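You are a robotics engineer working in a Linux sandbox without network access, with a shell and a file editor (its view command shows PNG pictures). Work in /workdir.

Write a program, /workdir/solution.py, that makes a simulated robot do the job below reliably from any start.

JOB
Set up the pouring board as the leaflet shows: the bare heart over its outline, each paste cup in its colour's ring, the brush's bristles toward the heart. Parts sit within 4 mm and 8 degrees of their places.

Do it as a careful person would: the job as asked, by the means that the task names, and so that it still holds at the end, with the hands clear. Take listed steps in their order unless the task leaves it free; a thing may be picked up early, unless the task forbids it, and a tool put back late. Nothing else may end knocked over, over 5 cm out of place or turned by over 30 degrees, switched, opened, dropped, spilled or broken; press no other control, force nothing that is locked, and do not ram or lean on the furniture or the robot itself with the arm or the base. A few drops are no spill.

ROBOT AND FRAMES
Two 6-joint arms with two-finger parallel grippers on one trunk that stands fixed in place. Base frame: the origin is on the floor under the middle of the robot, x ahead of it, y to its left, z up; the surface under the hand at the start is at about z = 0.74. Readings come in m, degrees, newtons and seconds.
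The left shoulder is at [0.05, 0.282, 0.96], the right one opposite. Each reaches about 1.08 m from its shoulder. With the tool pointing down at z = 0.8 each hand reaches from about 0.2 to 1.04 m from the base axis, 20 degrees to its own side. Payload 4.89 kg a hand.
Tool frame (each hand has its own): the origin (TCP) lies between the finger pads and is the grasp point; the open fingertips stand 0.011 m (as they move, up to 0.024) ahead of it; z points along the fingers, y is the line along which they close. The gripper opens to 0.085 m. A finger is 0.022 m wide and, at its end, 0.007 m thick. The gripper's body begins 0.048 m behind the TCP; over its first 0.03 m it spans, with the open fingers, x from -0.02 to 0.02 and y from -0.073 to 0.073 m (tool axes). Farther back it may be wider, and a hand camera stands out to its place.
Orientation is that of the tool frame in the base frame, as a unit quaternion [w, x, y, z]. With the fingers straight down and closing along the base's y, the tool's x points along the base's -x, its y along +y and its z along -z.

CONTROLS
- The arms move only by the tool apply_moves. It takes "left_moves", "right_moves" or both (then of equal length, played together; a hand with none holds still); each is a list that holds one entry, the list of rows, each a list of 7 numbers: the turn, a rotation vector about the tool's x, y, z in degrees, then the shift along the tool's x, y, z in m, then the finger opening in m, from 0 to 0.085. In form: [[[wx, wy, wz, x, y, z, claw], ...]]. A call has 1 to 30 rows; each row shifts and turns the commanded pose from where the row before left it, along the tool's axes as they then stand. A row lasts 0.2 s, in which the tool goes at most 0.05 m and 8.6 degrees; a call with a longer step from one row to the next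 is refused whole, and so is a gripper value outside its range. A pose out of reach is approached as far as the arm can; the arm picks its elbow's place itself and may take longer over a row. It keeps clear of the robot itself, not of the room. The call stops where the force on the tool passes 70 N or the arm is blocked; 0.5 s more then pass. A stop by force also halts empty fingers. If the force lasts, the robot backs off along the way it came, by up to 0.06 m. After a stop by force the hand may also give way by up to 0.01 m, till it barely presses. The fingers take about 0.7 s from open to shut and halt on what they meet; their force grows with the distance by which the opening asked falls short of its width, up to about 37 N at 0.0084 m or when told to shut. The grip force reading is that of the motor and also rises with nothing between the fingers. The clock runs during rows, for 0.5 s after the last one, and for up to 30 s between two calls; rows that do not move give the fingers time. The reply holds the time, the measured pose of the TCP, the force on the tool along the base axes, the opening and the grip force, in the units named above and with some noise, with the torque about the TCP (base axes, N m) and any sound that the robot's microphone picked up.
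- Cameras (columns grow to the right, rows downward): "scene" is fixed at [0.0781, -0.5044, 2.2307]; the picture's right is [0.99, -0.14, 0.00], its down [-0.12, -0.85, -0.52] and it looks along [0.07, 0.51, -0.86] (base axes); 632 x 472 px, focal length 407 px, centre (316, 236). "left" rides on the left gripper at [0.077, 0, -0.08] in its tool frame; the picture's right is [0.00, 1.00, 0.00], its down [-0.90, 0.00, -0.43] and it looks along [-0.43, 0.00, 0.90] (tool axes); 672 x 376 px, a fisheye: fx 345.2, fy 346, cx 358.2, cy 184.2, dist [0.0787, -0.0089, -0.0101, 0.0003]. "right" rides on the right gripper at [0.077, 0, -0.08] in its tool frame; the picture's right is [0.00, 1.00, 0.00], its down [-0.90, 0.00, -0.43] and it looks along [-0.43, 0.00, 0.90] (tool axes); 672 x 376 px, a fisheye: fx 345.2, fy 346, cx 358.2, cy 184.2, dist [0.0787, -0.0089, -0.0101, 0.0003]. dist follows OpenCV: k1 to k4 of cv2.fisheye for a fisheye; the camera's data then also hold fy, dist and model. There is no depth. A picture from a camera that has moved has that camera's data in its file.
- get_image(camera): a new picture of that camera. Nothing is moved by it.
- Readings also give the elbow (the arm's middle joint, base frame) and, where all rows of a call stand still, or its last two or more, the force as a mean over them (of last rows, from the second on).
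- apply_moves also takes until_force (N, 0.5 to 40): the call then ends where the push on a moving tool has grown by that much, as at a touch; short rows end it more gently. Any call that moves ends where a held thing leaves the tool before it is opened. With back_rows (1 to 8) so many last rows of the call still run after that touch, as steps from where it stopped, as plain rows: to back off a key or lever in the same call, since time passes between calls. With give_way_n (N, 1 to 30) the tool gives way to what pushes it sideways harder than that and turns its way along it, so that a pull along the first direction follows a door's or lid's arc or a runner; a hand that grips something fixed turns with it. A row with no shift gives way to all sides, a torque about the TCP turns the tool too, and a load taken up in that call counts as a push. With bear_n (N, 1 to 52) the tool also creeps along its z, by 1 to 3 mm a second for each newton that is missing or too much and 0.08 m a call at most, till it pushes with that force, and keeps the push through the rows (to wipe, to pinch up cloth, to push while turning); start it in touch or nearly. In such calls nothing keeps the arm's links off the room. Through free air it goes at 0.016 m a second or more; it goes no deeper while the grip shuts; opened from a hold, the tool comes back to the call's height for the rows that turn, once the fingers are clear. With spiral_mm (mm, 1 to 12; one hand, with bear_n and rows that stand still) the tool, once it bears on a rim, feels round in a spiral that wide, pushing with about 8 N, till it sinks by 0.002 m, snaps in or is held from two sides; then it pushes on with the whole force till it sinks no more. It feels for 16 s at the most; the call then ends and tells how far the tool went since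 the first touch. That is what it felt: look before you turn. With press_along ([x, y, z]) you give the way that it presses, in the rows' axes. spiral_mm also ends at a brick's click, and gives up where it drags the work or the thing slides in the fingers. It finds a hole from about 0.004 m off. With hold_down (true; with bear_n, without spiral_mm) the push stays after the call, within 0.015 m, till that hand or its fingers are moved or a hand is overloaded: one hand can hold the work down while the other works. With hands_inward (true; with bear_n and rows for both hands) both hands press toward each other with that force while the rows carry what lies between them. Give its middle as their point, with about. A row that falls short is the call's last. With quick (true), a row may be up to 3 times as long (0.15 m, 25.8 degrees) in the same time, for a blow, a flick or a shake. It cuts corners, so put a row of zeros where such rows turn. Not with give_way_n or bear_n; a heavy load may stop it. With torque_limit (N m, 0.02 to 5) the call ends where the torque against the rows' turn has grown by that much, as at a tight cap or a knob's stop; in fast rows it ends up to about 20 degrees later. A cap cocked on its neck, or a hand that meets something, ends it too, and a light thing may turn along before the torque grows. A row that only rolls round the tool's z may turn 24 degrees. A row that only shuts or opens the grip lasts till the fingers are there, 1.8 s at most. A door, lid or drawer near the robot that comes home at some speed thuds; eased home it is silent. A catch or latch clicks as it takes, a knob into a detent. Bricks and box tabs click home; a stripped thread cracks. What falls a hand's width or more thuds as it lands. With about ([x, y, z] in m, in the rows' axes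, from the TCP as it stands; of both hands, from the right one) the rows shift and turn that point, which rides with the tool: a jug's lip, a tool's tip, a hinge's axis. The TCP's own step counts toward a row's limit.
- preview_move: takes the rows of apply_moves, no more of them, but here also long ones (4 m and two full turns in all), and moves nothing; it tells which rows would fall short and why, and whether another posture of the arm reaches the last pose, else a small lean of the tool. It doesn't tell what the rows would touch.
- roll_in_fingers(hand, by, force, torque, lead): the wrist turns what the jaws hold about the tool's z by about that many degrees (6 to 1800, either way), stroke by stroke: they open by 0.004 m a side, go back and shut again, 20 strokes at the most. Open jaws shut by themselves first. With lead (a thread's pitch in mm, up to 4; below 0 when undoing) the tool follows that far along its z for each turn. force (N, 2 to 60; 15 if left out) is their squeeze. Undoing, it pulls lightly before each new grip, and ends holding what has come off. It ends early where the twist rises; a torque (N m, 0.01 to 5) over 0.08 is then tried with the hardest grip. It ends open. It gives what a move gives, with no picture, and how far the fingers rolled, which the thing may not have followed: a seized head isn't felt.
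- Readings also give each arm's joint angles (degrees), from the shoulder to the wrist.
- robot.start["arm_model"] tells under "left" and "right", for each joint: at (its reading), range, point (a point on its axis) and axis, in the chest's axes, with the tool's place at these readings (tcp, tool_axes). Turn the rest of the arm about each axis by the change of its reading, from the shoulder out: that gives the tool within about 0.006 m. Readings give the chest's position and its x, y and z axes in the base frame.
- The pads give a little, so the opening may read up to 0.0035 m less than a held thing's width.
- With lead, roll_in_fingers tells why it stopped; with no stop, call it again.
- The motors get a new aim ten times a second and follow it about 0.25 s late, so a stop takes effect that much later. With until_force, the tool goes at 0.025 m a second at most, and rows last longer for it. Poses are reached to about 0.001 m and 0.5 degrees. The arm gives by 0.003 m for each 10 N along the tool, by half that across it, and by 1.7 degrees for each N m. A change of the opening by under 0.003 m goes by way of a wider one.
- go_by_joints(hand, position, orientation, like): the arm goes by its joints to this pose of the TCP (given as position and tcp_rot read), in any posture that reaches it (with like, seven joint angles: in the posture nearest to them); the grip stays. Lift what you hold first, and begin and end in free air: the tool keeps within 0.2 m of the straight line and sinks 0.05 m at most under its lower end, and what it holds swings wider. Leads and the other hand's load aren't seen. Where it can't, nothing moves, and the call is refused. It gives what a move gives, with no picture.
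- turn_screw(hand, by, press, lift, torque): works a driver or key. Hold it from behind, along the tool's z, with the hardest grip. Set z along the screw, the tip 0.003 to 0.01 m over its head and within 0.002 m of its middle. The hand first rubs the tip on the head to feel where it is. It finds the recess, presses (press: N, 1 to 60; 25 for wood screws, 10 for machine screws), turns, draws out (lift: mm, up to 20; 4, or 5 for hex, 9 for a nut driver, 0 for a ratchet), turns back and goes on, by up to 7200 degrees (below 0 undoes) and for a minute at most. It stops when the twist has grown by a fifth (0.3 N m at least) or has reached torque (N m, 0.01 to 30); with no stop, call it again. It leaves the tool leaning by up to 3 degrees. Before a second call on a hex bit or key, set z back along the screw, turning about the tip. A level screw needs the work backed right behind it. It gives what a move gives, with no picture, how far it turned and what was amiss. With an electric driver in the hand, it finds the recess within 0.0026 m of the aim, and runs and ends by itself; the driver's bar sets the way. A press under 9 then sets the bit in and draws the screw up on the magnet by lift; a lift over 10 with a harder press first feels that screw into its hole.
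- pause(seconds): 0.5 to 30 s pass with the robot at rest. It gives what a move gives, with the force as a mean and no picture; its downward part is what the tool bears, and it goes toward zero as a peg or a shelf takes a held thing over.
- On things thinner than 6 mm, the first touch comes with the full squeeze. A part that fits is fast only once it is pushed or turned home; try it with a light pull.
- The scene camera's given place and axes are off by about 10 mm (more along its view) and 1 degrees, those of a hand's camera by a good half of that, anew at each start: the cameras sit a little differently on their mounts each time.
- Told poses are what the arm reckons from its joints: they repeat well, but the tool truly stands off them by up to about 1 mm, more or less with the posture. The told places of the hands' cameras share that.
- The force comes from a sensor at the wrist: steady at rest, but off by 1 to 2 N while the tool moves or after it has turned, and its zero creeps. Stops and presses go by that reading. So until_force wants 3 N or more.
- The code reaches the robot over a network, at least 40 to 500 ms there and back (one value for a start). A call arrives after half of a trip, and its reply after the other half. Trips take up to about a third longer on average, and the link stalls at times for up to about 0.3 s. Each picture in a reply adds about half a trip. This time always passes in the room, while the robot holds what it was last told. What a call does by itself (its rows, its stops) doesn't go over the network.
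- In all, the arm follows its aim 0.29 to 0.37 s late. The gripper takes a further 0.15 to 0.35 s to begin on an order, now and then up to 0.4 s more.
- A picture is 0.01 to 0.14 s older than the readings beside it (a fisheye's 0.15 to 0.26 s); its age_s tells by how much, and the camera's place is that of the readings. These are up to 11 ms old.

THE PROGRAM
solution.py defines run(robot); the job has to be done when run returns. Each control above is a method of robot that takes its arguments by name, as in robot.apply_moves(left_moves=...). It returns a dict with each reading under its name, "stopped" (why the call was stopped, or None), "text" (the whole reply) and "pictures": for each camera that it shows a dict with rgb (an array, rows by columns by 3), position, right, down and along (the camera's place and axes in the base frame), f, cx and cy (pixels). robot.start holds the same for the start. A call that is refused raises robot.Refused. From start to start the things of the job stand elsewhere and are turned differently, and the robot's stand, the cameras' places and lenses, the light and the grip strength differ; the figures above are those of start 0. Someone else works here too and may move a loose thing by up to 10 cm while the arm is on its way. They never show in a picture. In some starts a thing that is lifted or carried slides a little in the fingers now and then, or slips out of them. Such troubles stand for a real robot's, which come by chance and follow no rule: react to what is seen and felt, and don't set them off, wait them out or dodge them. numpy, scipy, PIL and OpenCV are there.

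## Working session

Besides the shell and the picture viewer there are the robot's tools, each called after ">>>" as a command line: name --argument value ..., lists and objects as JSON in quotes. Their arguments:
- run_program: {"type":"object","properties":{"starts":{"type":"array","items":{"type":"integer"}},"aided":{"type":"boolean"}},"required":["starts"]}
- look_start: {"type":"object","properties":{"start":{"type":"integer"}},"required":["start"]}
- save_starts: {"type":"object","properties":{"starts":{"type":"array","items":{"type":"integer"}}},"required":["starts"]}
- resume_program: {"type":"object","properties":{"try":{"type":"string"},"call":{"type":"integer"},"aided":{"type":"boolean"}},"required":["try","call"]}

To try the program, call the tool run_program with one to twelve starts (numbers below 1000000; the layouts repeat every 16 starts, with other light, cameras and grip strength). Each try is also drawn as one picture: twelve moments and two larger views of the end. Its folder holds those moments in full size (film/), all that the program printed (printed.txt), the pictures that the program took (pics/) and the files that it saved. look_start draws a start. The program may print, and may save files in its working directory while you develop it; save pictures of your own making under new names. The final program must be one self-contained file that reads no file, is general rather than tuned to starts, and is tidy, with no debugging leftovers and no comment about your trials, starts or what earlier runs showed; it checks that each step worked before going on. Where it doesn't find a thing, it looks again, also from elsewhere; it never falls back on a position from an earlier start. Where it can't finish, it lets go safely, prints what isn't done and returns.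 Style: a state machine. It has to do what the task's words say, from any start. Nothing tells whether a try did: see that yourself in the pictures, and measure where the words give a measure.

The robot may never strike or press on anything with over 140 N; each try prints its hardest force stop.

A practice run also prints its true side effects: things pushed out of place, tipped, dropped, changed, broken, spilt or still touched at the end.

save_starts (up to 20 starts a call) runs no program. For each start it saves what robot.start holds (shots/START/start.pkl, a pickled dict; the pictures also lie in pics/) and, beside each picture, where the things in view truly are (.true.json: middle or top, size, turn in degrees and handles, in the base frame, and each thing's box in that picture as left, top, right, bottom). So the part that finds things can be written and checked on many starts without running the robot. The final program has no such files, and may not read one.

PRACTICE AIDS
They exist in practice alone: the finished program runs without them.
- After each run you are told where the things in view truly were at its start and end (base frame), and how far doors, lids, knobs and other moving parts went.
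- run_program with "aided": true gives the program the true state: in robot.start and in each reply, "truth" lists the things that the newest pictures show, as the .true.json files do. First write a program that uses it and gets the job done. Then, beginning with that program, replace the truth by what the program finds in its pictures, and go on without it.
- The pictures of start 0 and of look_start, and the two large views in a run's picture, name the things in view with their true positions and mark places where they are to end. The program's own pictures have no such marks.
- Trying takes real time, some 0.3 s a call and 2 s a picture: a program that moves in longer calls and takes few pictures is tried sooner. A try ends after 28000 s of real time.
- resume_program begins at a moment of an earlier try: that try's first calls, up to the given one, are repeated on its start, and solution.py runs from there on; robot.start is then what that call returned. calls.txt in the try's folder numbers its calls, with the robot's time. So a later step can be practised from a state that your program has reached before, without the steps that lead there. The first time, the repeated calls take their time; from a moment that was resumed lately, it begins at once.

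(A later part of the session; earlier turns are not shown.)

```bash
cd /workdir; cat src/00_head.py src/10_geometry.py src/20_arm.py src/30_view.py
```

```text
"""Set up the pouring board in the leaflet's order.

Four riser cups go over the discs, the heart onto the risers, the paste cups and the dropper into
their rings, the brush onto its rests and the stir stick into its slot.

Things are found in the hand cameras by their shapes and colours.  Each grasp and each path is
checked against the arm's reach and against what was seen on the table.  Lengths are in metres and
angles in radians unless a name says otherwise; a pose is a 4 x 4 matrix in the base frame.
"""
from collections import Counter
from contextlib import suppress
from dataclasses import dataclass, field
from enum import Enum, auto
from itertools import product

import cv2
import numpy as np
from scipy.spatial.distance import cdist
from scipy.spatial.transform import Rotation

DEG = np.pi / 180
UP = np.array([0.0, 0.0, 1.0])
TABLE_Z = 0.74
OPEN = 0.085


class Trouble(Exception):
    """A step did not go as meant; the state machine decides how to go on."""


class OutOfReach(Trouble):
    """An arm could not get to a pose, though it met nothing."""


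# ---------------------------------------------------------------------------------------------
# Poses
# ---------------------------------------------------------------------------------------------

def shift(x=0.0, y=0.0, z=0.0):
    pose = np.eye(4)
    pose[:3, 3] = x, y, z
    return pose


def turn(x=0.0, y=0.0, z=0.0):
    """The pose of a rotation vector."""
    pose = np.eye(4)
    pose[:3, :3] = Rotation.from_rotvec([x, y, z]).as_matrix()
    return pose


def level(x, y, z, yaw=0.0):
    return shift(x, y, z) @ turn(z=yaw)


def pointing(point, heading=0.0, lean=0.0):
    """A tool pose with the fingers down, swung forward by lean; heading 0 has the camera behind."""
    return level(*point, heading) @ turn(y=-lean) @ np.diag([-1.0, 1.0, -1.0, 1.0])


def raised(pose, height):
    return shift(z=height) @ pose


def inverse(pose):
    return np.linalg.inv(pose)


def transform(pose, points):
    return np.asarray(points) @ pose[:3, :3].T + pose[:3, 3]


def unit(vectors):
    return vectors / (np.linalg.norm(vectors, axis=-1, keepdims=True) + 1e-12)


def wrap(angle):
    return (angle + np.pi) % (2 * np.pi) - np.pi


def yaw_of(pose):
    return np.arctan2(pose[1, 0], pose[0, 0])


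def apart(a, b):
    """The level distance between two poses."""
    return float(np.linalg.norm(a[:2, 3] - b[:2, 3]))


def rotvec(matrix):
    return Rotation.from_matrix(matrix[..., :3, :3]).as_rotvec()


def close(a, b, distance, angle):
    change = inverse(a) @ b
    return np.linalg.norm(change[:3, 3]) < distance and np.linalg.norm(rotvec(change)) < angle


def between(start, end, step=0.04, swing=7 * DEG, long_way=False, eased=False):
    """Poses on the straight line from start to end; the turn about the vertical is kept apart."""
    _, _, twist, scalar = Rotation.from_matrix(end[:3, :3] @ start[:3, :3].T).as_quat()
    yaw = wrap(2 * np.arctan2(twist, scalar))
    if long_way:
        yaw -= np.copysign(2 * np.pi, yaw)
    tilt = rotvec(start[:3, :3].T @ turn(z=-yaw)[:3, :3] @ end[:3, :3])
    travel = end[:3, 3] - start[:3, 3]
    count = int(max(np.linalg.norm(travel) / step, (abs(yaw) + np.linalg.norm(tilt)) / swing)) + 1
    part = np.arange(1, count + 1)[:, None] / count
    if eased:
        part = (1 - np.cos(np.pi * part)) / 2
    poses = np.tile(np.eye(4), (count, 1, 1))
    poses[:, :3, :3] = (Rotation.from_rotvec(part * yaw * UP).as_matrix() @ start[:3, :3]
                        @ Rotation.from_rotvec(part * tilt).as_matrix())
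    poses[:, :3, 3] = start[:3, 3] + part * travel
    return poses


# ---------------------------------------------------------------------------------------------
# The arm's reach and bulk
# ---------------------------------------------------------------------------------------------

SHOULDER = np.array([0.06, 0.42, 0.96])
UPPER_ARM, FOREARM, UPPER_ASIDE, WRIST_ASIDE, WRIST_LINK, HAND_LENGTH = 0.425, 0.392, 0.138, 0.134, 0.1, 0.242
JOINT_RANGE = np.array([[-165, 165], [-90, 108], [12, 150], [-61, 268], [9, 165], [-170, 170]]) * DEG


def solve_arm(side, poses):
    """Joint angles for tool poses, whether each is within reach, and balls that cover the links.

    The right arm is the mirror image of the left one.
    """
    mirror = np.array([1.0, 1.0 if side == "left" else -1.0, 1.0])
    tool_x, tool_z, tcp = (poses[:, :3, k] * mirror for k in (0, 2, 3))
    centre = tcp - HAND_LENGTH * tool_z
    offset = centre - SHOULDER
    radius = np.maximum(np.hypot(offset[:, 0], offset[:, 1]), 1.5 * WRIST_ASIDE)
    q1 = -np.arctan2(offset[:, 1], offset[:, 0]) - np.arcsin(WRIST_ASIDE / radius)
    ahead = np.stack([np.cos(q1), -np.sin(q1), 0 * q1], 1)
    aside = np.cross(UP, ahead)
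    q5 = np.arccos(np.clip(-(tool_z * aside).sum(1), -1, 1))
    pitch = np.arctan2((tool_z * ahead).sum(1), -tool_z[:, 2])
    link = np.cos(pitch)[:, None] * ahead + np.sin(pitch)[:, None] * UP
    forearm_end = centre - WRIST_LINK * link + WRIST_ASIDE * aside
    out, up = ((forearm_end - SHOULDER) * ahead).sum(1), forearm_end[:, 2] - SHOULDER[2]
    bend = (out ** 2 + up ** 2 - UPPER_ARM ** 2 - FOREARM ** 2) / (2 * UPPER_ARM * FOREARM)
    q3 = np.arccos(np.clip(bend, -1, 1))
    q2 = np.arctan2(out, up) - np.arctan2(FOREARM * np.sin(q3), UPPER_ARM + FOREARM * np.cos(q3))
    q4 = wrap(pitch + q2 + q3 - 100 * DEG) + 100 * DEG
    q6 = np.arctan2((tool_x * np.cross(tool_z, link)).sum(1), -(tool_x * link).sum(1))
    joints = np.stack([q1, q2, q3, q4, q5, q6], 1)
    reached = ((joints > JOINT_RANGE[:, 0]) & (joints < JOINT_RANGE[:, 1])).all(1)
    reached &= radius > 0.25

    elbow = SHOULDER + UPPER_ARM * (np.sin(q2)[:, None] * ahead + np.cos(q2)[:, None] * UP)
    centres = [forearm_end + part * (elbow - forearm_end) for part in (0, 0.12, 0.25, 0.4, 0.6)]
    centres += [forearm_end + across * aside for across in (0.025, -0.045, -0.09)]
    centres += [centre - back * link for back in (0.125, 0.09, 0.045, 0)] + [centre - 0.025 * tool_z]
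    upper = [SHOULDER + part * (elbow - SHOULDER) - UPPER_ASIDE * aside for part in (0.5, 0.75, 1)]
    upper += [elbow + 0.1 * (forearm_end - elbow)]
    radii = np.tile([[0.047]] * len(centres) + [[0.1]] * len(upper), (len(poses), 1, 1))
    balls = np.concatenate([np.stack(centres + upper, 1) * mirror, radii], 2)
    return joints, reached, balls


def fingertip(gap):
    """How far the fingertips stand ahead of the TCP at this opening."""
    return float(np.interp(gap, [0, 0.02, 0.04, 0.06, 0.075, 0.085],
                           [0.0245, 0.0242, 0.0226, 0.0192, 0.0148, 0.011]))


def gripper_balls(gap):
    """Balls (x, y, z, radius) in the tool frame that cover the gripper and its camera."""
    half, tip = gap / 2, fingertip(gap)
    joint = np.array([half + 0.025, tip - 0.048])
    knuckle = np.array([0.0555 + 0.1 * gap, -0.061 - 0.28 * gap])
    finger = [(x, half + 0.004, tip - 0.0035, 0.004) for x in (-0.008, 0, 0.008)]
    for x in (-1, 1):
        finger += [(x * 0.0055, half + 0.0065, tip - back, 0.0068) for back in (0.012, 0.022, 0.032)]
        finger += [(x * 0.009, half + 0.01, tip - 0.043, 0.008)]
        finger += [(x * 0.007, *(joint + part * (knuckle - joint)), 0.008)
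                   for part in (0, 0.33, 0.67, 1)]
    finger += [(0, 0.017, -0.064, 0.017), (0, 0.024, -0.085, 0.021)]
    body = [(0, 0, -back, 0.041) for back in (0.125, 0.15, 0.175, 0.2)]
    body += [(0.083, 0, -0.098, 0.022), (0.052, 0, -0.112, 0.012), (-0.04, 0, -0.1, 0.027)]
    return np.vstack([finger, np.array(finger) * [1, -1, 1, 1], body])


# ---------------------------------------------------------------------------------------------
# Solids to keep clear of
# ---------------------------------------------------------------------------------------------

class Convex:
    """The space behind some planes, each given by a point and its outward normal."""

    def __init__(self, pose, planes, centre=(0, 0, 0), extent=np.inf):
        points, normals = (np.array(column, float) for column in zip(*planes))
        self.normals = unit(normals) @ pose[:3, :3].T
        self.offsets = (transform(pose, points) * self.normals).sum(1)
        self.centre, self.extent = transform(pose, centre), extent

    def distance(self, points):
        return (points @ self.normals.T - self.offsets).max(-1)


class Cone:
    """An upright cut cone between two heights of a pose."""

    def __init__(self, pose, x, y, heights, radii):
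        self.centre = transform(pose, (x, y, np.mean(heights)))
        self.half = (heights[1] - heights[0]) / 2
        self.radii = radii
        self.extent = np.hypot(self.half, max(radii))

    def distance(self, points):
        offset = points - self.centre
        radius = np.interp(offset[..., 2], (-self.half, self.half), self.radii)
        beside = np.hypot(offset[..., 0], offset[..., 1]) - radius
        beyond = abs(offset[..., 2]) - self.half
        return (np.hypot(np.maximum(beside, 0), np.maximum(beyond, 0))
                + np.minimum(np.maximum(beside, beyond), 0))


class Balls:
    """The space that some balls fill."""

    def __init__(self, balls):
        self.balls, self.centre = balls, balls[:, :3].mean(0)
        self.extent = (np.linalg.norm(balls[:, :3] - self.centre, axis=1) + balls[:, 3]).max()

    def distance(self, points):
        return (cdist(points, self.balls[:, :3]) - self.balls[:, 3]).min(1)


def slab(height):
    return Convex(np.eye(4), [((0, 0, height), UP)])


def box(pose, low, high):
    planes = [(high, axis) for axis in np.eye(3)] + [(low, -axis) for axis in np.eye(3)]
    return Convex(pose, planes, np.add(low, high) / 2, np.linalg.norm(np.subtract(high, low)) / 2)


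def clearance(balls, solids, limit=0.04):
    """For each set of balls (sets x balls x 4) the least gap to the solids, up to a limit."""
    points, radii = balls[..., :3].reshape(-1, 3), balls[..., 3].ravel()
    gaps = np.full(len(points), limit)
    for solid in solids:
        reach = solid.extent + radii + limit
        near = np.flatnonzero(((points - solid.centre) ** 2).sum(1) < reach ** 2)
        gaps[near] = np.minimum(gaps[near], solid.distance(points[near]) - radii[near])
    return gaps.reshape(balls.shape[:2]).min(1)


def point_balls(points):
    """Points, or sets of points, as sets of balls without size."""
    return np.pad(points.reshape(len(points), -1, 3), ((0, 0), (0, 0), (0, 1)))


def in_sight(eye, points, solids):
    """Which points have none of the solids between them and the eye."""
    parts = 1 - np.geomspace(0.02, 0.9, 40)
    return clearance(point_balls(eye + parts[None, :, None] * (points - eye)[:, None]), solids, 0.001) > 0


def placed_balls(poses, balls):
    """Balls given in a frame, at each pose of that frame."""
    centres = balls[:, :3] @ poses[:, :3, :3].transpose(0, 2, 1) + poses[:, None, :3, 3]
    return np.concatenate([centres, np.broadcast_to(balls[:, 3:], (len(poses), len(balls), 1))], 2)




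# ---------------------------------------------------------------------------------------------
# Pictures
# ---------------------------------------------------------------------------------------------

def nudge(values):
    """The pose of a shift followed by a rotation vector."""
    return shift(*values[:3]) @ turn(*values[3:])


def colour_channels(rgb):
    """Lightness, red less blue and red less green, balanced so that the table is (1, 0, 0)."""
    image = cv2.GaussianBlur(rgb.astype(np.float32), (0, 0), 0.7)
    pixels = image[::4, ::4].reshape(-1, 3)
    high, low = pixels.max(1), pixels.min(1)
    plain = pixels[(low > 0.66 * high) & (low > np.percentile(low, 40))]
    image /= np.median(plain, axis=0) if len(plain) > 100 else np.percentile(high, 70)
    light = image.mean(2)
    around = cv2.GaussianBlur(light, (0, 0), 4) + 0.15
    tints = [cv2.GaussianBlur(image[..., 0] - image[..., k], (0, 0), 0.6) / around for k in (2, 1)]
    return np.dstack([light, *tints])


class View:
    """A picture of a hand's fisheye camera, with the hand as it stood; screens are solids then in its way."""

    def __init__(self, picture, hand, screens=()):
        self.mount, self.screens = hand.mount, screens
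        self.told = shift(*picture["position"])
        axes = np.array([picture["right"], picture["down"], picture["along"]]).T
        self.told[:3, :3] = Rotation.from_matrix(axes).as_matrix()
        self.focal = np.array([picture["f"], picture["fy"]])
        self.centre = np.array([picture["cx"], picture["cy"]])
        self.lens = np.append(picture["dist"][::-1], 1.0)
        self.channels = colour_channels(picture["rgb"])
        self.lowest = picture["rgb"].min(2)
        self.free = self.beside_balls(placed_balls(hand.pose[None], gripper_balls(hand.gap))[0])

    @property
    def pose(self):
        return self.told @ nudge(self.mount)

    @property
    def eye(self):
        return self.pose[:3, 3]

    def project(self, points):
        pose = self.pose
        local = (points - pose[:3, 3]) @ pose[:3, :3]
        radius = np.hypot(local[..., 0], local[..., 1]) + 1e-12
        angle = np.minimum(np.arctan2(radius, local[..., 2]), 1.2)
        scale = angle * np.polyval(self.lens, angle ** 2) / radius
        return local[..., :2] * scale[..., None] * self.focal + self.centre

    def beside_balls(self, balls):
        """Ones where the picture is not covered by the balls."""
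        free = np.ones(self.channels.shape[:2], np.float32)
        ranges = np.linalg.norm(balls[:, :3] - self.eye, axis=1)
        ahead = (balls[:, :3] - self.eye) @ self.pose[:3, 2] > np.maximum(balls[:, 3], 0.3 * ranges)
        for ball, distance in zip(balls[ahead], ranges[ahead]):
            radius = 1.1 * self.focal[0] * np.arcsin(ball[3] / distance) + 3
            cv2.circle(free, self.project(ball[:3]).round().astype(int).tolist(), int(radius), 0, -1)
        return free

    @staticmethod
    def sample(image, pixels):
        """The image at an array of pixels with two leading axes; zero outside."""
        return cv2.remap(image, pixels.astype(np.float32), None, cv2.INTER_LINEAR)

    def shows(self, pixels):
        return self.sample(self.free, pixels) > 0.99

    def burnt_out(self, lines):
        """Which lines of pixels are plain white from end to end."""
        return (self.sample(self.lowest, lines) > 246).mean(1) > 0.9

    def unhidden(self, points, solids):
        return in_sight(self.eye, points, [*solids, *self.screens])

    def sees(self, point, solids=()):
        return bool(self.shows(self.project(point[None, None])).all() and self.unhidden(point[None], solids).all())

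    def slant(self, point):
        """How poor a look the camera has at a point: far off, off its axis or from low down."""
        ray = point - self.eye
        return np.linalg.norm(ray) * (3 - unit(ray) @ self.pose[:3, 2] + unit(ray)[2])
```

```bash
cd /workdir; cat src/35_edges.py
```

```text
# ---------------------------------------------------------------------------------------------
# Edges: a thing is found where the edges that it should show are in the picture
#
# An edge point is a row of place (3), outward direction (3) and contrast (5).  A contrast weighs
# the step in the three colour channels from outside to inside, or else a step of any kind, so that a
# clear edge gives about 1; its last number is the point's weight.
# ---------------------------------------------------------------------------------------------

DARK = (-4.0, 0, 0, 0, 1)
SILVER = (-4.0, -2.0, -1.5, 0, 1)
RED = (0, -1.5, 4.0, 0, 1)
GOLD = (0, 4.0, -4.0, 0, 1)
WOOD = (0, 7.0, 0, 0, 1)
BLUE = (0, -3.0, 0, 0, 1)
DEEP_BLUE = (-2.0, -2.0, 0, 0, 1)
BROWN = (-2.0, 2.0, 2.0, 0, 1)
TAN = (0, 8.0, 0, 3.0, 1)
PALE_BLUE = (0, -10.0, -7.0, 2.5, 1)
PLAIN = (0, 0, 0, 6.0, 1)
CLEAR = (0, 0, 0, 8.0, 0.6)
FAINT = (0, 0, 0, 10.0, 0.3)


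def circle(x, y, radius, count=36):
    """An outline: points in the plane z = 0, in order, and their outward normals."""
    angles = np.arange(count) * 2 * np.pi / count
    normals = np.c_[np.cos(angles), np.sin(angles), np.zeros(count)]
    return (x, y, 0) + radius * normals, normals


def rectangle(low, high, step=0.005):
    corners = np.array([(*low, 0), (high[0], low[1], 0), (*high, 0), (low[0], high[1], 0)], float)
    sides = [np.linspace(a, b, int(np.linalg.norm(b - a) / step) + 3)
             for a, b in zip(corners, np.roll(corners, -1, 0))]
    normals = [np.tile(np.cross(unit(side[-1] - side[0]), UP), (len(side), 1)) for side in sides]
    return np.vstack(sides), np.vstack(normals)


def stadium(length, width):
    """A strip with round ends along y, from y = 0; the ends have many points, so that they count."""
    radius, angles = width / 2, (np.arange(14) + 0.5) * np.pi / 14
    along = np.linspace(radius, length - radius, 18)
    normals = np.vstack([np.tile((1.0, 0, 0), (len(along), 1)), np.c_[np.cos(angles), np.sin(angles), 0 * angles]])
    half = np.outer(np.r_[along, np.full(len(angles), along[-1])], (0, 1, 0)) + radius * normals
    return np.vstack([half, (0, length, 0) - half]), np.vstack([normals, -normals])


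def edge_points(points, tangents, outward, eye, contrast):
    across = unit(np.cross(tangents, points - eye))
    across *= np.where((across * outward).sum(1, keepdims=True) < 0, -1, 1)
    return np.hstack([points, across, np.tile(contrast, (len(points), 1))])


def silhouette(outline, heights, eye, contrast, flare=0.0, band=False):
    """The edges of an outline drawn upward, wider by flare on top; a band has no end faces."""
    foot, normals = outline[0] + heights[0] * UP, outline[1]
    rise = heights[1] - heights[0]
    top = foot + flare * normals + rise * UP
    facing = ((eye - foot) * (normals - flare / max(rise, 1e-6) * UP)).sum(1)
    front, tangents = facing > 0, np.cross(UP, normals)
    edges = []
    for points, sign in ((foot, -1), (top, 1)):
        shown = front != (not band and sign * (eye[2] - points[0, 2]) > 0)
        edges.append(edge_points(points, tangents, (not band) * normals + sign * UP, eye, contrast)[shown])
    count = int(rise / 0.006)
    for k in np.flatnonzero(front != np.roll(front, 1)) if count else ():
        outward = normals[k] + normals[k - 1]
        k = k if abs(facing[k]) < abs(facing[k - 1]) else k - 1
        points = foot[k] + (np.arange(count)[:, None] + 0.5) / count * (top[k] - foot[k])
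        edges.append(edge_points(points, top[k] - foot[k], outward, eye, contrast))
    return np.vstack(edges)


def shaft(pieces, eye, count=12):
    """The edges of round pieces along the z axis, each given by its heights, radii and contrast."""
    return np.vstack([silhouette(circle(0, 0, radii[0], count), heights, eye, contrast, radii[1] - radii[0], True)
                      for heights, radii, contrast in pieces])


def moved_edges(pose, edges):
    return np.hstack([transform(pose, edges[:, :3]), edges[:, 3:6] @ pose[:3, :3].T, edges[:, 6:]])


def edges_in(view, thing, pose):
    return moved_edges(pose, thing.edges(transform(inverse(pose), view.eye)))


def response(steps, edges):
    """How well colour steps (edge x any x channel) match the edges' contrasts."""
    coloured = (steps * edges[:, None, 6:9]).sum(-1)
    plain = edges[:, None, 9] * np.linalg.norm(steps * (1, 0.7, 0.7), axis=-1)
    return np.where(plain > 0, np.maximum(coloured, plain), coloured)


def sweep(views, thing, guess, frame, spans, grain=3.5, solids=()):
    """The (score, pose) that matches best on a grid of shifts and turns in the frame's axes."""
    step = grain * max(np.linalg.norm(guess[:3, 3] - view.eye) / view.focal[0] for view in views)
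    steps = [step] * 3 + [min(step / thing.size, 12 * DEG)] * 3
    axes = [np.arange(-int(span / size), int(span / size) + 1) * size for span, size in zip(spans, steps)]
    shifts = np.array(list(product(*axes[:3]))) @ frame[:3, :3].T

    def matches(view, pose):
        edges = edges_in(view, thing, pose)
        edges = edges[::1 + len(edges) // 130]
        weights = edges[:, 10] * view.unhidden(edges[:, :3], solids)
        inside, outside = (view.project((edges[:, :3] + side * edges[:, 3:6])[:, None] + shifts)
                           for side in (-0.8 * step, 0.8 * step))
        match = response(view.sample(view.channels, inside) - view.sample(view.channels, outside), edges)
        match = np.where(view.shows(inside) & view.shows(outside), np.tanh(match), 0.15)
        return weights @ match / (weights.sum() + 1)

    best = (-np.inf, guess)
    for angles in product(*axes[3:]):
        pose = frame @ turn(*angles) @ inverse(frame) @ guess
        scores = np.mean([matches(view, pose) for view in views], axis=0)
        scores -= 0.02 * (np.linalg.norm(shifts, axis=1) / max(*spans[:3], step)
                          + np.linalg.norm(angles) / max(*spans[3:], DEG))
        k = scores.argmax()
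        if scores[k] > best[0]:
            best = (scores[k], shift(*shifts[k]) @ pose)
    return best


@dataclass
class Marks:
    """Edge points of a thing, in its frame, and where a view shows them."""
    view: View
    points: np.ndarray
    pixels: np.ndarray
    normals: np.ndarray
    weights: np.ndarray
    expected: float
    whole: float

    def errors(self, pose):
        return ((self.view.project(transform(pose, self.points)) - self.pixels) * self.normals).sum(1)

    def agreeing(self, pose):
        return self.weights @ np.exp(-(self.errors(pose) / 1.8) ** 4)


def measure(view, thing, pose, window, solids=()):
    """Look across each edge of the thing for its step in colour, up to window pixels away.

    From close by, several pixels count as one, as no thing is true to its shape that finely.
    """
    edges = edges_in(view, thing, pose)
    pixels = view.project(edges[:, :3])
    zoom = np.maximum(1, thing.near / np.linalg.norm(edges[:, :3] - view.eye, axis=1, keepdims=True))
    normals = zoom * unit(view.project(edges[:, :3] + 1e-4 * edges[:, 3:6]) - pixels)
    offsets = np.arange(-window - 2, window + 2.1, 0.5)
    line = pixels[:, None] + offsets[:, None] * normals[:, None]
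    visible = view.shows(line).all(1) & ~view.burnt_out(line) & view.unhidden(edges[:, :3], solids)
    along = normals[:, None, ::-1] * (1, -1)
    profile = sum(view.sample(view.channels, line + k * along) for k in (-1, 0, 1)) / 3
    match = response((profile[:, :-6] + profile[:, 1:-5] - profile[:, 5:-1] - profile[:, 6:]) / 2, edges)
    offsets = offsets[3:-3]
    peaks = (match[:, 1:-1] >= match[:, :-2]) & (match[:, 1:-1] > match[:, 2:])
    worth = np.tanh(match[:, 1:-1] / 1.5) * (1 - 0.4 * (offsets[1:-1] / window) ** 2) * peaks
    rows, best = np.arange(len(edges)), worth.argmax(1) + 1
    before, peak, after = (match[rows, best + k] for k in (-1, 0, 1))
    offset = offsets[best] + 0.25 * (after - before) / np.maximum(2 * peak - before - after, 1e-6)
    found = visible & peaks[rows, best - 1] & (peak > 0.25)
    return Marks(view, transform(inverse(pose), edges[found, :3]), (pixels + offset[:, None] * normals)[found],
                 (normals / zoom ** 2)[found], (edges[:, 10] * np.minimum(peak / 0.6, 1))[found],
                 edges[visible, 10].sum(), edges[:, 10].sum())


def adjust(errors, weights, spreads, softness, values):
    """Change the values, held near zero by their spreads, till most pixel errors vanish."""
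    spreads, free = np.asarray(spreads, float), np.flatnonzero(spreads)
    for _ in range(5):
        now = errors(values)
        slopes = np.array([errors(values + 1e-5 * (np.arange(len(values)) == k)) - now for k in free]) / 1e-5
        pull = slopes * weights / (1 + (now / softness) ** 2)
        hold = spreads[free] ** -2.0
        values[free] -= np.linalg.solve(pull @ slopes.T + np.diag(hold), pull @ now + hold * values[free])


@dataclass
class Sight:
    """A fitted pose with the share of its edges that is seen.

    support is the share of the seen edges that agree with the pose, and least that share in the worst view.
    """
    pose: np.ndarray
    seen: float
    support: float
    least: float

    @property
    def sure(self):
        return self.seen > 0.3 and self.support > 0.55

    @property
    def unanimous(self):
        return self.sure and self.least > 0.4


def fit(views, thing, guess, frame, spreads, solids=()):
    """Move the thing from the guess, along and about the frame's axes, till its edges match."""
    def placed(values):
        return frame @ nudge(values) @ inverse(frame) @ guess

    def errors(values):
        return np.concatenate([mark.errors(placed(values)) for mark in marks])

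    change = np.zeros(6)
    for window in (5, 3):
        marks = [measure(view, thing, placed(change), window, solids) for view in views]
        weights = np.concatenate([mark.weights for mark in marks])
        adjust(errors, weights, spreads, window / 3, change)
    agreeing, expected, whole = np.array([(mark.agreeing(placed(change)), mark.expected + 1e-6, mark.whole)
                                          for mark in marks]).T
    support = agreeing.sum() / expected.sum()
    return Sight(placed(change), expected.sum() / whole.sum(), support,
                 (agreeing / expected)[expected > 0.15 * whole].min(initial=support))


def track(views, thing, guess, reach=0.012, swing=6 * DEG, solids=()):
    """Find a thing that rests on its support near the guess."""
    spans, spreads = thing.slack(guess, reach, swing)
    pose = sweep(views, thing, guess, shift(*guess[:3, 3]), spans)[1]
    return fit(views, thing, pose, shift(*pose[:3, 3]), spreads, solids)


def track_held(views, part, guess, tool):
    """Find a part between the fingers, which shade it; it may have slid down along their pads."""
    across = tool[:3, 1]
    ahead = unit(np.cross(across, UP - 0.02 * tool[:3, 2]))
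    pads = shift(*tool[:3, 3])
    pads[:3, :3] = np.c_[ahead, across, np.cross(ahead, across)]
    spans, spreads = part.play
    shade = [box(tool, (-0.013, -0.006, -0.02), (0.013, 0.006, 0.03))]
    return fit(views, part, sweep(views, part, guess, pads, spans, solids=shade)[1], pads, spreads, shade)


def spots(views, contrast, height, radius):
    """The places at a height where the views together most show a spot of that contrast and radius."""
    step = min(radius / 3, 0.008)
    xs, ys = np.arange(0.15, 1.3, step), np.arange(-0.7, 0.8, step)
    places = np.stack(np.broadcast_arrays(xs[:, None], ys, height), -1)
    total, shown = np.zeros((2, *places.shape[:2]), np.float32)
    for view in views:
        pixels = view.project(places)
        weight = view.shows(pixels) * np.clip(2 - np.linalg.norm(places - view.eye, axis=-1) / 0.35, 0, 1)
        total += weight * np.clip(view.sample(view.channels, pixels) @ contrast[:3] - contrast[0], -1, 2)
        shown += weight
    image, shown = total / (shown + 0.05), np.minimum(shown, 1)
    inner, outer = (cv2.GaussianBlur(image * shown, (0, 0), sigma) / (cv2.GaussianBlur(shown, (0, 0), sigma) + 0.02)
                    for sigma in (0.6 * radius / step, 1.3 * radius / step))
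    strength = (inner - outer) * shown
    peaks = (strength >= cv2.dilate(strength, np.ones((5, 5)))) & (strength > 0.05)
    return places[peaks][np.argsort(-strength[peaks])]


def discover(views, thing, resting, solids=()):
    """Sights of a thing anywhere on the table; resting is its pose but for place and heading."""
    point, radius, contrast, count = thing.mark
    point = transform(resting, point)
    places = spots(views, contrast, point[2], radius)
    if len(places):
        places = places[clearance(point_balls(places), solids) > 0.008]
    for place in places[:count]:
        clear = [view for view in views if view.sees(place, solids)]
        for view in sorted(clear, key=lambda view: view.slant(place))[:3]:
            spans = (thing.stray * radius, thing.stray * radius, 0, 0, 0, thing.turns(resting))
            score, pose = sweep([view], thing, shift(*place - point) @ resting, shift(*place), spans, thing.grain)
            if score > 0.25 and (sight := track([view], thing, pose, 0.006, 4 * DEG, solids)).sure:
                yield sight
                break


def calibrate(views, board, mounts):
    """Fit the board's pose and the cameras' mounts together; return how well the views then agree."""
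    start = board.pose

    def afloat(view):
        """The board as one view has it, free of the table."""
        pose = sweep([view], board, board.pose, board.pose, (0.025, 0.025, 0.015, 0, 0, 4 * DEG))[1]
        return fit([view], board, pose, pose, (0.01, 0.01, 0.01, 0.03, 0.03, 0.1))

    def errors(values):
        board.pose = start @ level(values[0], values[1], 0, values[2])
        for mount, value in zip(mounts, values[3:].reshape(-1, 6)):
            mount[:] = value
        return np.concatenate([mark.errors(board.pose) for mark in marks])

    spreads = [0.02, 0.02, 0.1] + ([0.005] * 3 + [0.01] * 3) * len(mounts)
    change = np.concatenate([np.zeros(3), *mounts])
    sights = [afloat(view) for view in views]
    poses = [sight.pose if sight.support > 0.4 else None for sight in sights]
    for window, softness in ((3, 15), (6, 3), (3, 1), (2, 0.7)):
        marks = [measure(view, board, pose, window) for view, pose in zip(views, poses) if pose is not None]
        if not marks:
            return 0.0
        adjust(errors, np.concatenate([mark.weights for mark in marks]), spreads, softness, change)
        agreeing = abs(errors(change)) < 2
        poses = [board.pose] * len(views)
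    return np.concatenate([mark.weights for mark in marks]) @ agreeing / sum(mark.expected for mark in marks)
```

```bash
cd /workdir; cat src/40_things.py
```

```text
# ---------------------------------------------------------------------------------------------
# The things of the job
# ---------------------------------------------------------------------------------------------

BOARD_Z = 0.754
DISCS = [(-0.106, -0.030), (-0.044, -0.030), (-0.119, 0.037), (-0.031, 0.037)]
RINGS = {"silver": (0.062, 0.003), "gold": (0.132, 0.075), "red": (0.062, 0.075), "blue": (0.132, 0.003)}
COLOURS = {"silver": SILVER, "gold": GOLD, "red": RED, "blue": BLUE}
HEART_PLACE, BRUSH_PLACE, STICK_PLACE = (-0.075, -0.013), (0.070, -0.098), (0.132, -0.055)
LEANS = np.array([0, 15, -15, 30, -30, 42, -42, 54, -54]) * DEG


class Thing:
    """Something of known shape; its pose is None while it is not known.

    mark is a spot to look for first: its place, radius and contrast, and how many such to try;
    stray is by how many radii that spot may seem off its place.
    size is about its half length, grain the pixel step of a first search, near the distance under
    which a camera sees more than its shape is true to, and resting its pose but for place and heading.
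    """
    grain, near, stray = 3.5, 0.2, 0.55
    resting = shift(z=TABLE_Z)

    def __init__(self, name):
        self.name, self.pose = name, None

    def turns(self, pose):
        """How far it may be turned about the vertical, either way, before it looks the same."""
        return np.pi

    def slack(self, pose, reach=0.0, swing=0.0):
        """The spans of a search and the spreads of a fit for the thing on its support."""
        turns = self.turns(pose)
        return (reach, reach, 0, 0, 0, min(swing, turns)), (0.01, 0.01, 0, 0, 0, min(0.1, turns))

    def restings(self, on_board):
        """The poses, but for place and heading, in which it may have come to rest on table or board."""
        return [] if on_board else [self.resting]

    def has_room(self, pose, solids):
        return True

    def outline(self):
        """Some points on it, to aim a camera at."""
        points = self.edges(np.array([0.3, 0, 1]))[:, :3]
        return transform(self.pose, points[::1 + len(points) // 24])


def heart_outline(count=120):
    """Points on the heart's edge and their outward normals; the tip points along -y."""
    side, tip = 0.105, np.array([0, -0.082])
    along = (np.arange(count // 5) + 0.5) / (count // 5)
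    arc = -np.pi / 4 + np.pi * (np.arange(3 * count // 10) + 0.5) / (3 * count // 10)
    normals = np.vstack([np.tile(unit(np.array([1.0, -1.0])), (len(along), 1)),
                         np.c_[np.cos(arc), np.sin(arc)]])
    points = np.vstack([tip + side * along[:, None] * unit(np.ones(2)),
                        tip + side * np.array([0.5, 1.5]) / np.sqrt(2) + side / 2 * normals[len(along):]])
    return tuple(np.pad(np.vstack([half, half[::-1] * [-1, 1]]), ((0, 0), (0, 1)))
                 for half in (points, normals))


class Board(Thing):
    """The frame lies in the middle of the top face."""
    size, grain = 0.17, 6
    resting = shift(z=BOARD_Z)
    mark = ((*DISCS[3], 0.003), 0.021, DARK, 14)

    def edges(self, eye):
        line, normals = heart_outline(100)
        line, tangents = line + (*HEART_PLACE, 0), np.cross(UP, normals)
        edges = [edge_points(line + 0.0012 * outward, tangents, outward, eye, (*DARK[:4], 0.5))[k::2]
                 for k, outward in enumerate((normals, -normals))]
        edges += [silhouette(circle(x, y, 0.0203, 20), (0, 0.0035), eye, DARK, -0.0003) for x, y in DISCS]
        edges += [silhouette(circle(*RINGS[colour], 0.0214 if colour == "blue" else 0.0275, 28), (0, 0.012),
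                             eye, contrast) for colour, contrast in COLOURS.items()]
        block = rectangle(np.subtract(STICK_PLACE, (0.0127, 0.0098)), np.add(STICK_PLACE, (0.0127, 0.0098)))
        return np.vstack([*edges, silhouette(block, (0, 0.028), eye, DARK)])

    def carries(self, pose):
        return self.pose is not None and (abs(inverse(self.pose) @ pose)[:2, 3] < (0.17, 0.115)).all()

    def solids(self):
        x, y = STICK_PLACE
        solids = [box(self.pose, (-0.17, -0.115, -0.014), (0.17, 0.115, 0)),
                  box(self.pose, (x - 0.013, y - 0.01, 0), (x + 0.013, y + 0.01, 0.028))]
        solids += [box(self.pose, (x - 0.004, -0.109, 0), (x + 0.004, -0.087, 0.02)) for x in (0.03, 0.11)]
        solids += [Cone(self.pose, *RINGS[colour], (0, 0.012), [0.022 if colour == "blue" else 0.028] * 2)
                   for colour in RINGS]
        return solids


class Holder(Thing):
    """The stand on which brush and stick come; the frame lies on the table."""
    size, grain = 0.08, 4
    mark = ((0.06, 0.001, 0.012), 0.026, BROWN, 14)

    def edges(self, eye):
        base = silhouette(rectangle((-0.08, -0.032), (0.08, 0.004)), (0, 0.012), eye, BROWN)
        wing = silhouette(rectangle((0.044, 0.004), (0.08, 0.032)), (0, 0.012), eye, BROWN)
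        return np.vstack([base[(base[:, 0] < 0.044) | (base[:, 1] < 0)], wing[wing[:, 1] > 0.005]])

    def solids(self):
        return [box(self.pose, (-0.08, -0.032, 0), (0.08, 0.004, 0.012)),
                box(self.pose, (0.044, 0.004, 0), (0.08, 0.032, 0.012)),
                box(self.pose, (0.049, 0.009, 0), (0.075, 0.029, 0.04)),
                *(box(self.pose, (x - 0.004, -0.024, 0), (x + 0.004, -0.002, 0.032)) for x in (-0.06, 0.02))]


class Rest(Thing):
    """The block on which the heart comes; the frame lies on the table."""
    UNDER_HEART = level(0, 0.005, -0.0355, -8 * DEG)

    def solids(self):
        return [box(self.pose, (-0.045, -0.04, 0), (0.045, 0.04, 0.032))]

    def top(self):
        return transform(self.pose, list(product((-0.045, 0.045), (-0.04, 0.04), [0.032])))


class Leaflet(Thing):
    """The frame lies in the middle of the foot line, with y toward the wall."""
    FACE = turn(x=60 * DEG)
    size = 0.12
    resting = level(0, 0, TABLE_Z, -np.pi / 2)
    mark = (transform(FACE, (0.112, 0.05, 0)), 0.022, WOOD, 12)

    def turns(self, pose):
        return 25 * DEG

    def edges(self, eye):
        line, normals = heart_outline(30)
        printed = [((0.3 * line + (0.112, 0.047, 0), normals), WOOD),
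                   (rectangle((0.083, 0.015), (0.186, 0.085), 0.015), (*DARK[:4], 0.5)),
                   (circle(0.153, 0.073, 0.0088, 10), RED), (circle(0.174, 0.073, 0.0088, 10), GOLD),
                   (circle(0.025, 0.08, 0.008, 10), RED), (circle(0.046, 0.076, 0.0075, 10), GOLD)]
        eye = transform(inverse(self.FACE), eye)
        return moved_edges(self.FACE, np.vstack([edge_points(line, np.cross(UP, normals), normals, eye, contrast)
                                                 for (line, normals), contrast in printed]))

    def solids(self):
        """The leaflet itself, its neighbour to the left and the wall behind them."""
        face, ahead = self.FACE[:3, 2], np.array([1, 0, 0])
        return [Convex(self.pose, [((0, -0.002, 0), face), (0.215 * ahead, ahead), (-0.215 * ahead, -ahead),
                                   ((0, 0, 0.27), UP)]),
                Convex(self.pose, [((0, -0.03, 0), face), (-0.42 * ahead, ahead), ((0, 0, 0.3), UP)]),
                Convex(self.pose, [((0, 0.2, 0), (0, -1, 0))])]


# ---------------------------------------------------------------------------------------------
# The parts to be moved
# ---------------------------------------------------------------------------------------------

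@dataclass
class Grip:
    """The tool's pose in a part's frame, the part's width there and how awkward that hold is."""
    pose: np.ndarray
    width: float
    cost: float = 0.0


@dataclass
class Stance:
    """How the tool takes a part where it rests, as (pose, opening) steps; backward, how it leaves it."""
    approach: list
    tilting: list = field(default_factory=list)
    cost: float = 0.0
    joints: np.ndarray = None

    @property
    def hover(self):
        return self.approach[0][0]

    @property
    def grasp(self):
        return (self.approach + self.tilting)[-1][0]


class Part(Thing):
    """A thing to be moved.

    seats are its places in the board's frame, and seat is the one it has been seen to sit in.
    socket is how deep it sinks into its seat, spiral how widely the seat is felt for, hover how far
    back the tool begins its approach, margins how much wider than the part the fingers are to take
    and to leave it, and play the spans of a search and the spreads of a fit for it in the fingers.
    A flat part shows the hand that holds it only its edge, so it is looked at from elsewhere.
    nestle is a last small move of the part in its seat, before the fingers open.
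    """
    spins = (0.0,)
    seat, nestle, lift, hover, spiral, flat = None, None, 0.03, 0.075, 0.004, False
    play = (0, 0.002, 0.02, 0, 0, 0), (0, 0.001, 0.01, 0, 0, 0)

    def has_room(self, pose, solids):
        return clearance(placed_balls(pose[None], self.balls()), solids)[0] > -0.007

    def stances(self, pose, grip, taking):
        """The ways to hold the part by this grip where it rests at pose."""
        opening = grip.width + self.margins[not taking]
        grasps = [self.gripped(pose) @ turn(z=spin) @ grip.pose for spin in self.spins]
        return [Stance([(grasp @ shift(z=-back), opening) for back in (self.hover, 0.03, 0)]) for grasp in grasps]

    def gripped(self, pose):
        """The pose that it takes as the fingers shut on it."""
        return pose

    def stays(self, sight, pose):
        """Whether a sight, if only a weak one, bears out that the part is at pose."""
        leeway = (0.01, 8 * DEG) if sight.sure else (0.004, 5 * DEG)
        return sight.least > 0.42 and sight.seen > 0.15 and close(sight.pose, pose, *leeway)

    def face(self):
        """The direction from which it is seen best, if there is one."""
        return None

    def restings(self, on_board):
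        return [raised(self.resting, on_board * (BOARD_Z - TABLE_Z))]

    def sits(self, pose, goal):
        """Whether the part at pose is well within the leeway of its place."""
        return apart(pose, goal) < 0.0028 and abs(wrap(yaw_of(pose) - yaw_of(goal))) < 4 * DEG


class Round(Part):
    """An upright turned shape of (height, radius) points; the frame lies in its foot."""
    spins = np.arange(0, 360, 15) * DEG
    size, grain = 0.03, 2.5

    def turns(self, pose):
        return 0 if pose[2, 2] > 0.7 else np.pi

    def sits(self, pose, goal):
        return apart(pose, goal) < 0.003 and abs(pose[2, 3] - goal[2, 3]) < 0.003

    def solids(self):
        return [Cone(self.pose, 0, 0, (low[0], high[0]), (low[1], high[1]))
                for low, high in zip(self.profile, self.profile[1:])]

    def balls(self):
        heights, radii = np.array(self.profile).T
        return np.array([(r * np.cos(a), r * np.sin(a), z, 0.006)
                         for z in np.linspace(0.004, heights[-1] - 0.004, 5)
                         for r in [np.interp(z, heights, radii) - 0.005] for a in np.arange(8) * np.pi / 4])

    def grips(self):
        return [Grip(pointing((0, 0, self.grip_height), 0, lean), self.width, abs(lean) * (1.0 if lean > 0 else 1.1))
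                for lean in LEANS]


class Riser(Round):
    profile = [(0, 0.026), (0.04, 0.0195)]
    seats, socket = [shift(*disc) for disc in DISCS], 0.004
    grip_height, width, margins = 0.038, 0.046, (0.029, 0.016)
    mark = ((0, 0, 0.04), 0.0195, PALE_BLUE, 16)

    def edges(self, eye):
        return np.vstack([silhouette(circle(0, 0, 0.0193), (0.0395, 0.04), eye, PALE_BLUE),
                          silhouette(circle(0, 0, 0.0257), (0, 0.04), eye, CLEAR, -0.0065)])

    def top(self):
        return transform(self.pose, circle(0, 0, 0.0195)[0] + 0.04 * UP)


class PasteCup(Round):
    profile = [(0, 0.019), (0.057, 0.0275)]
    socket, near = 0.012, 0.3
    grip_height, width, margins = 0.052, 0.055, (0.025, 0.012)

    def __init__(self, colour):
        super().__init__(f"{colour} paste cup")
        self.seats = [shift(*RINGS[colour])]
        self.mark = ((0, 0, 0.055), 0.026, COLOURS[colour], 8)

    def edges(self, eye):
        contrast = self.mark[2]
        wall = silhouette(circle(0, 0, 0.0188), (0, 0.054), eye, FAINT, 0.0075)
        radius, height = (0.0263, 0.0562) if contrast is SILVER else (0.0282, 0.0556)
        rim = silhouette(circle(0, 0, radius, 48), (height, 0.057), eye, contrast, band=eye[2] < 0.057)
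        return np.vstack([wall[wall[:, 2] < 0.05], rim])


class Dropper(Round):
    profile = [(0, 0.0165), (0.055, 0.0165), (0.066, 0.0105), (0.078, 0.0105), (0.098, 0.003)]
    seats, socket, hover = [shift(*RINGS["blue"])], 0.012, 0.09
    grip_height, width, margins = 0.054, 0.033, (0.027, 0.012)
    mark, stray = ((0, 0, 0.03), 0.016, BLUE, 8), 1.3

    def edges(self, eye):
        """The label's upper edge counts most, as the blue ring may lie against the rest of it."""
        label = shaft([((0.0146, 0.049), (0.0163, 0.0163), DEEP_BLUE)], eye, 48)
        lower = label[:, 2] < 0.0485
        label[lower, 6:] = BLUE
        label[lower, 10] = np.where(label[lower, 2] < 0.015, 0.3, 0.5)
        return np.vstack([label, silhouette(circle(0, 0, 0.0105, 16), (0.066, 0.078), eye, FAINT)])


class Brush(Part):
    """The frame lies in the middle, with the bristles toward -x."""
    PIECES = [((-0.075, -0.064), (0.0027, 0.0035), DARK), ((-0.035, -0.009), (0.0037, 0.0037), DARK),
              ((-0.009, 0.0785), (0.0042, 0.0028), PLAIN)]
    IN_HOLDER = shift(-0.02, -0.013, 0.028)
    seats, socket, margins = [shift(*BRUSH_PLACE, 0.016)], 0.008, (0.027, 0.016)
    play = (0, 0, 0, 0, 0, 0), (0, 0.001, 0.0002, 0, 0, 0)
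    size, grain = 0.08, 2
    resting = shift(z=TABLE_Z + 0.004)
    mark = ((-0.022, 0, 0), 0.008, DARK, 20)

    def edges(self, eye):
        axis = turn(y=np.pi / 2)
        return moved_edges(axis, shaft(self.PIECES, transform(inverse(axis), eye)))

    def solids(self):
        return [box(self.pose, (-0.08, -0.004, -0.004), (0.08, 0.004, 0.004))]

    def balls(self):
        return np.array([(x, 0, 0, 0.006) for x in np.linspace(-0.076, 0.076, 17)])

    def grips(self):
        return [Grip(pointing((0, 0, 0.0135 - 0.003 * abs(lean)), heading, lean), 0.008, abs(lean))
                for heading in (0, np.pi) for lean in LEANS[:7]]


class Stick(Part):
    """The frame lies in the lower end, with x across the flat side.

    Its round end cannot stand, so it is left leaning on one end of the slot with its foot close by.
    """
    nestle = shift(0.0012, 0, 0.0007) @ turn(y=1.2 * DEG)
    IN_HOLDER = shift(0.062, 0.019, 0.012)
    seats, socket, margins = [shift(*STICK_PLACE)], 0.028, (0.028, 0.018)
    spins, lift, hover, spiral, flat = (0.0, np.pi), 0.038, 0.06, 0.002, True
    play = (0, 0, 0.03, 0, 8 * DEG, 0), (0.002, 0.002, 0.01, 0, 0.1, 0)
    size, grain = 0.114, 1.5
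    mark = ((0, 0, 0.057), 0.008, WOOD, 20)

    def slack(self, pose, reach=0.0, swing=0.0):
        """Upright in a slot it can only lean."""
        if pose[2, 2] < 0.7:
            return super().slack(pose, reach, swing)
        return (0.002, 0.002, 0, 5 * DEG, 5 * DEG, 0), (0.001, 0.001, 0, 0.05, 0.05, 0)

    def sits(self, pose, goal):
        return apart(pose @ shift(z=0.057), goal) < 0.0032

    def face(self):
        return self.pose[:3, 1]

    def gripped(self, pose):
        return level(*transform(pose, 0.014 * UP)[:2], pose[2, 3], yaw_of(pose)) if pose[2, 2] > 0.7 else pose

    def edges(self, eye):
        face = turn(x=np.pi / 2)
        return moved_edges(face, silhouette(stadium(0.114, 0.01), (-0.001, 0.001), transform(inverse(face), eye), TAN))

    def solids(self):
        return [box(self.pose, (-0.007, -0.003, 0), (0.007, 0.003, 0.114))]

    def balls(self):
        return np.array([(0, 0, z, 0.006) for z in np.linspace(0.005, 0.109, 12)])

    def grips(self):
        return [Grip(pointing((0, 0, 0.1), 0, lean), 0.002, abs(lean)) for lean in LEANS[:7]]


class Heart(Part):
    """The frame lies in the middle, with the tip toward -y.

    It is too wide for the jaws, so it is pinched by an edge.  The gripper clears the table only with
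    its fingers pitched down.  They jam on the edge at that pitch and, as they shut, tilt the heart
    about the far side of its support till it lies flat between them.
    """
    LOBE, RADIUS, HALF, BITE = np.array([0.0371, 0.0294, 0]), 0.0525, 0.0035, 0.028
    PITCHES = np.array([(16, 24), (16, 30), (22, 30), (22, 36), (28, 36), (22, 42), (28, 42)]) * DEG
    seats, socket, lift, flat = [shift(*HEART_PLACE, 0.0435)], 0.0, 0.025, True
    play = (0.015, 0, 0.015, 0, 10 * DEG, 0), (0.01, 0, 0.01, 0, 0.1, 0)
    size, grain = 0.085, 5
    resting = shift(z=TABLE_Z + 0.0355)
    mark = ((0, 0.008, 0), 0.06, WOOD, 5)

    def __init__(self, name, bearers):
        super().__init__(name)
        self.bearers = bearers

    def restings(self, on_board):
        return [shift(z=BOARD_Z + self.seats[0][2, 3]) if on_board else self.resting]

    def edges(self, eye):
        return silhouette(heart_outline(), (-self.HALF, self.HALF), eye, WOOD)

    def solids(self):
        square = self.pose @ level(0, -0.082, 0, np.pi / 4)
        return [box(square, (0, 0, -self.HALF), (0.105, 0.105, self.HALF)),
                *(Cone(self.pose, side * self.LOBE[0], self.LOBE[1], (-self.HALF, self.HALF), [self.RADIUS] * 2)
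                  for side in (-1, 1))]

    def balls(self):
        edge = heart_outline(40)[0]
        points = np.vstack([scale * edge[::skip] for scale, skip in ((0.96, 1), (0.7, 2), (0.4, 3))])
        return np.c_[points, np.full(len(points), 0.005)]

    def grips(self):
        spots = [(self.LOBE * [side, 1, 1] + self.RADIUS * np.array([np.cos(a), np.sin(a), 0]), a)
                 for side, angles in ((1, range(-45, 11, 11)), (-1, range(170, 226, 11)))
                 for a in np.array(angles) * DEG]
        spots += [((0.007 * np.cos(a), -0.071 + 0.007 * np.sin(a), 0), a) for a in np.arange(230, 311, 10) * DEG]
        return [Grip(pointing(spot, normal + np.pi, np.pi / 2) @ level(0, 0, self.BITE - fingertip(0.02), roll),
                     2 * self.HALF) for spot, normal in spots for roll in (np.pi / 2, -np.pi / 2)]

    def stances(self, pose, grip, taking):
        flat = pose @ grip.pose
        tip = level(*flat[:3, 3] + self.HALF * UP, np.arctan2(flat[1, 2], flat[0, 2])) @ shift(x=fingertip(0.02))
        edge = transform(inverse(tip) @ pose, heart_outline(400)[0])
        bite = -edge[abs(edge[:, 1]) < 0.011, 0].min()
        tops = [thing.top() for thing in self.bearers if thing.pose is not None and apart(thing.pose, pose) < 0.1]
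        if not tops:
            return []
        pivot = shift(transform(inverse(tip), np.vstack(tops))[:, 0].max(), 0, -2 * self.HALF)

        def jam(tilt, slant):
            """The tool with its upper fingertip on the tilted heart and its fingers slanted across the edge."""
            gap = bite * np.sin(slant) + 2 * self.HALF * np.cos(slant)
            fingers = pivot @ turn(y=tilt) @ inverse(pivot) @ turn(y=slant) @ shift(z=self.HALF - gap / 2)
            return tip @ fingers @ inverse(tip) @ flat, gap

        stances = []
        for tilt, pitch in self.PITCHES:
            tilting = [jam(part * tilt, (1 - part) * pitch) for part in np.linspace(0, 1, 7)]
            entry, opening = tilting[0][0], tilting[0][1] + 0.01
            outside = entry @ shift(z=-0.036)
            approach = [(raised(outside, 0.08), opening), (outside, opening), (entry, opening)]
            stances.append(Stance(approach, tilting, 2 * tilt + pitch))
        return stances
```

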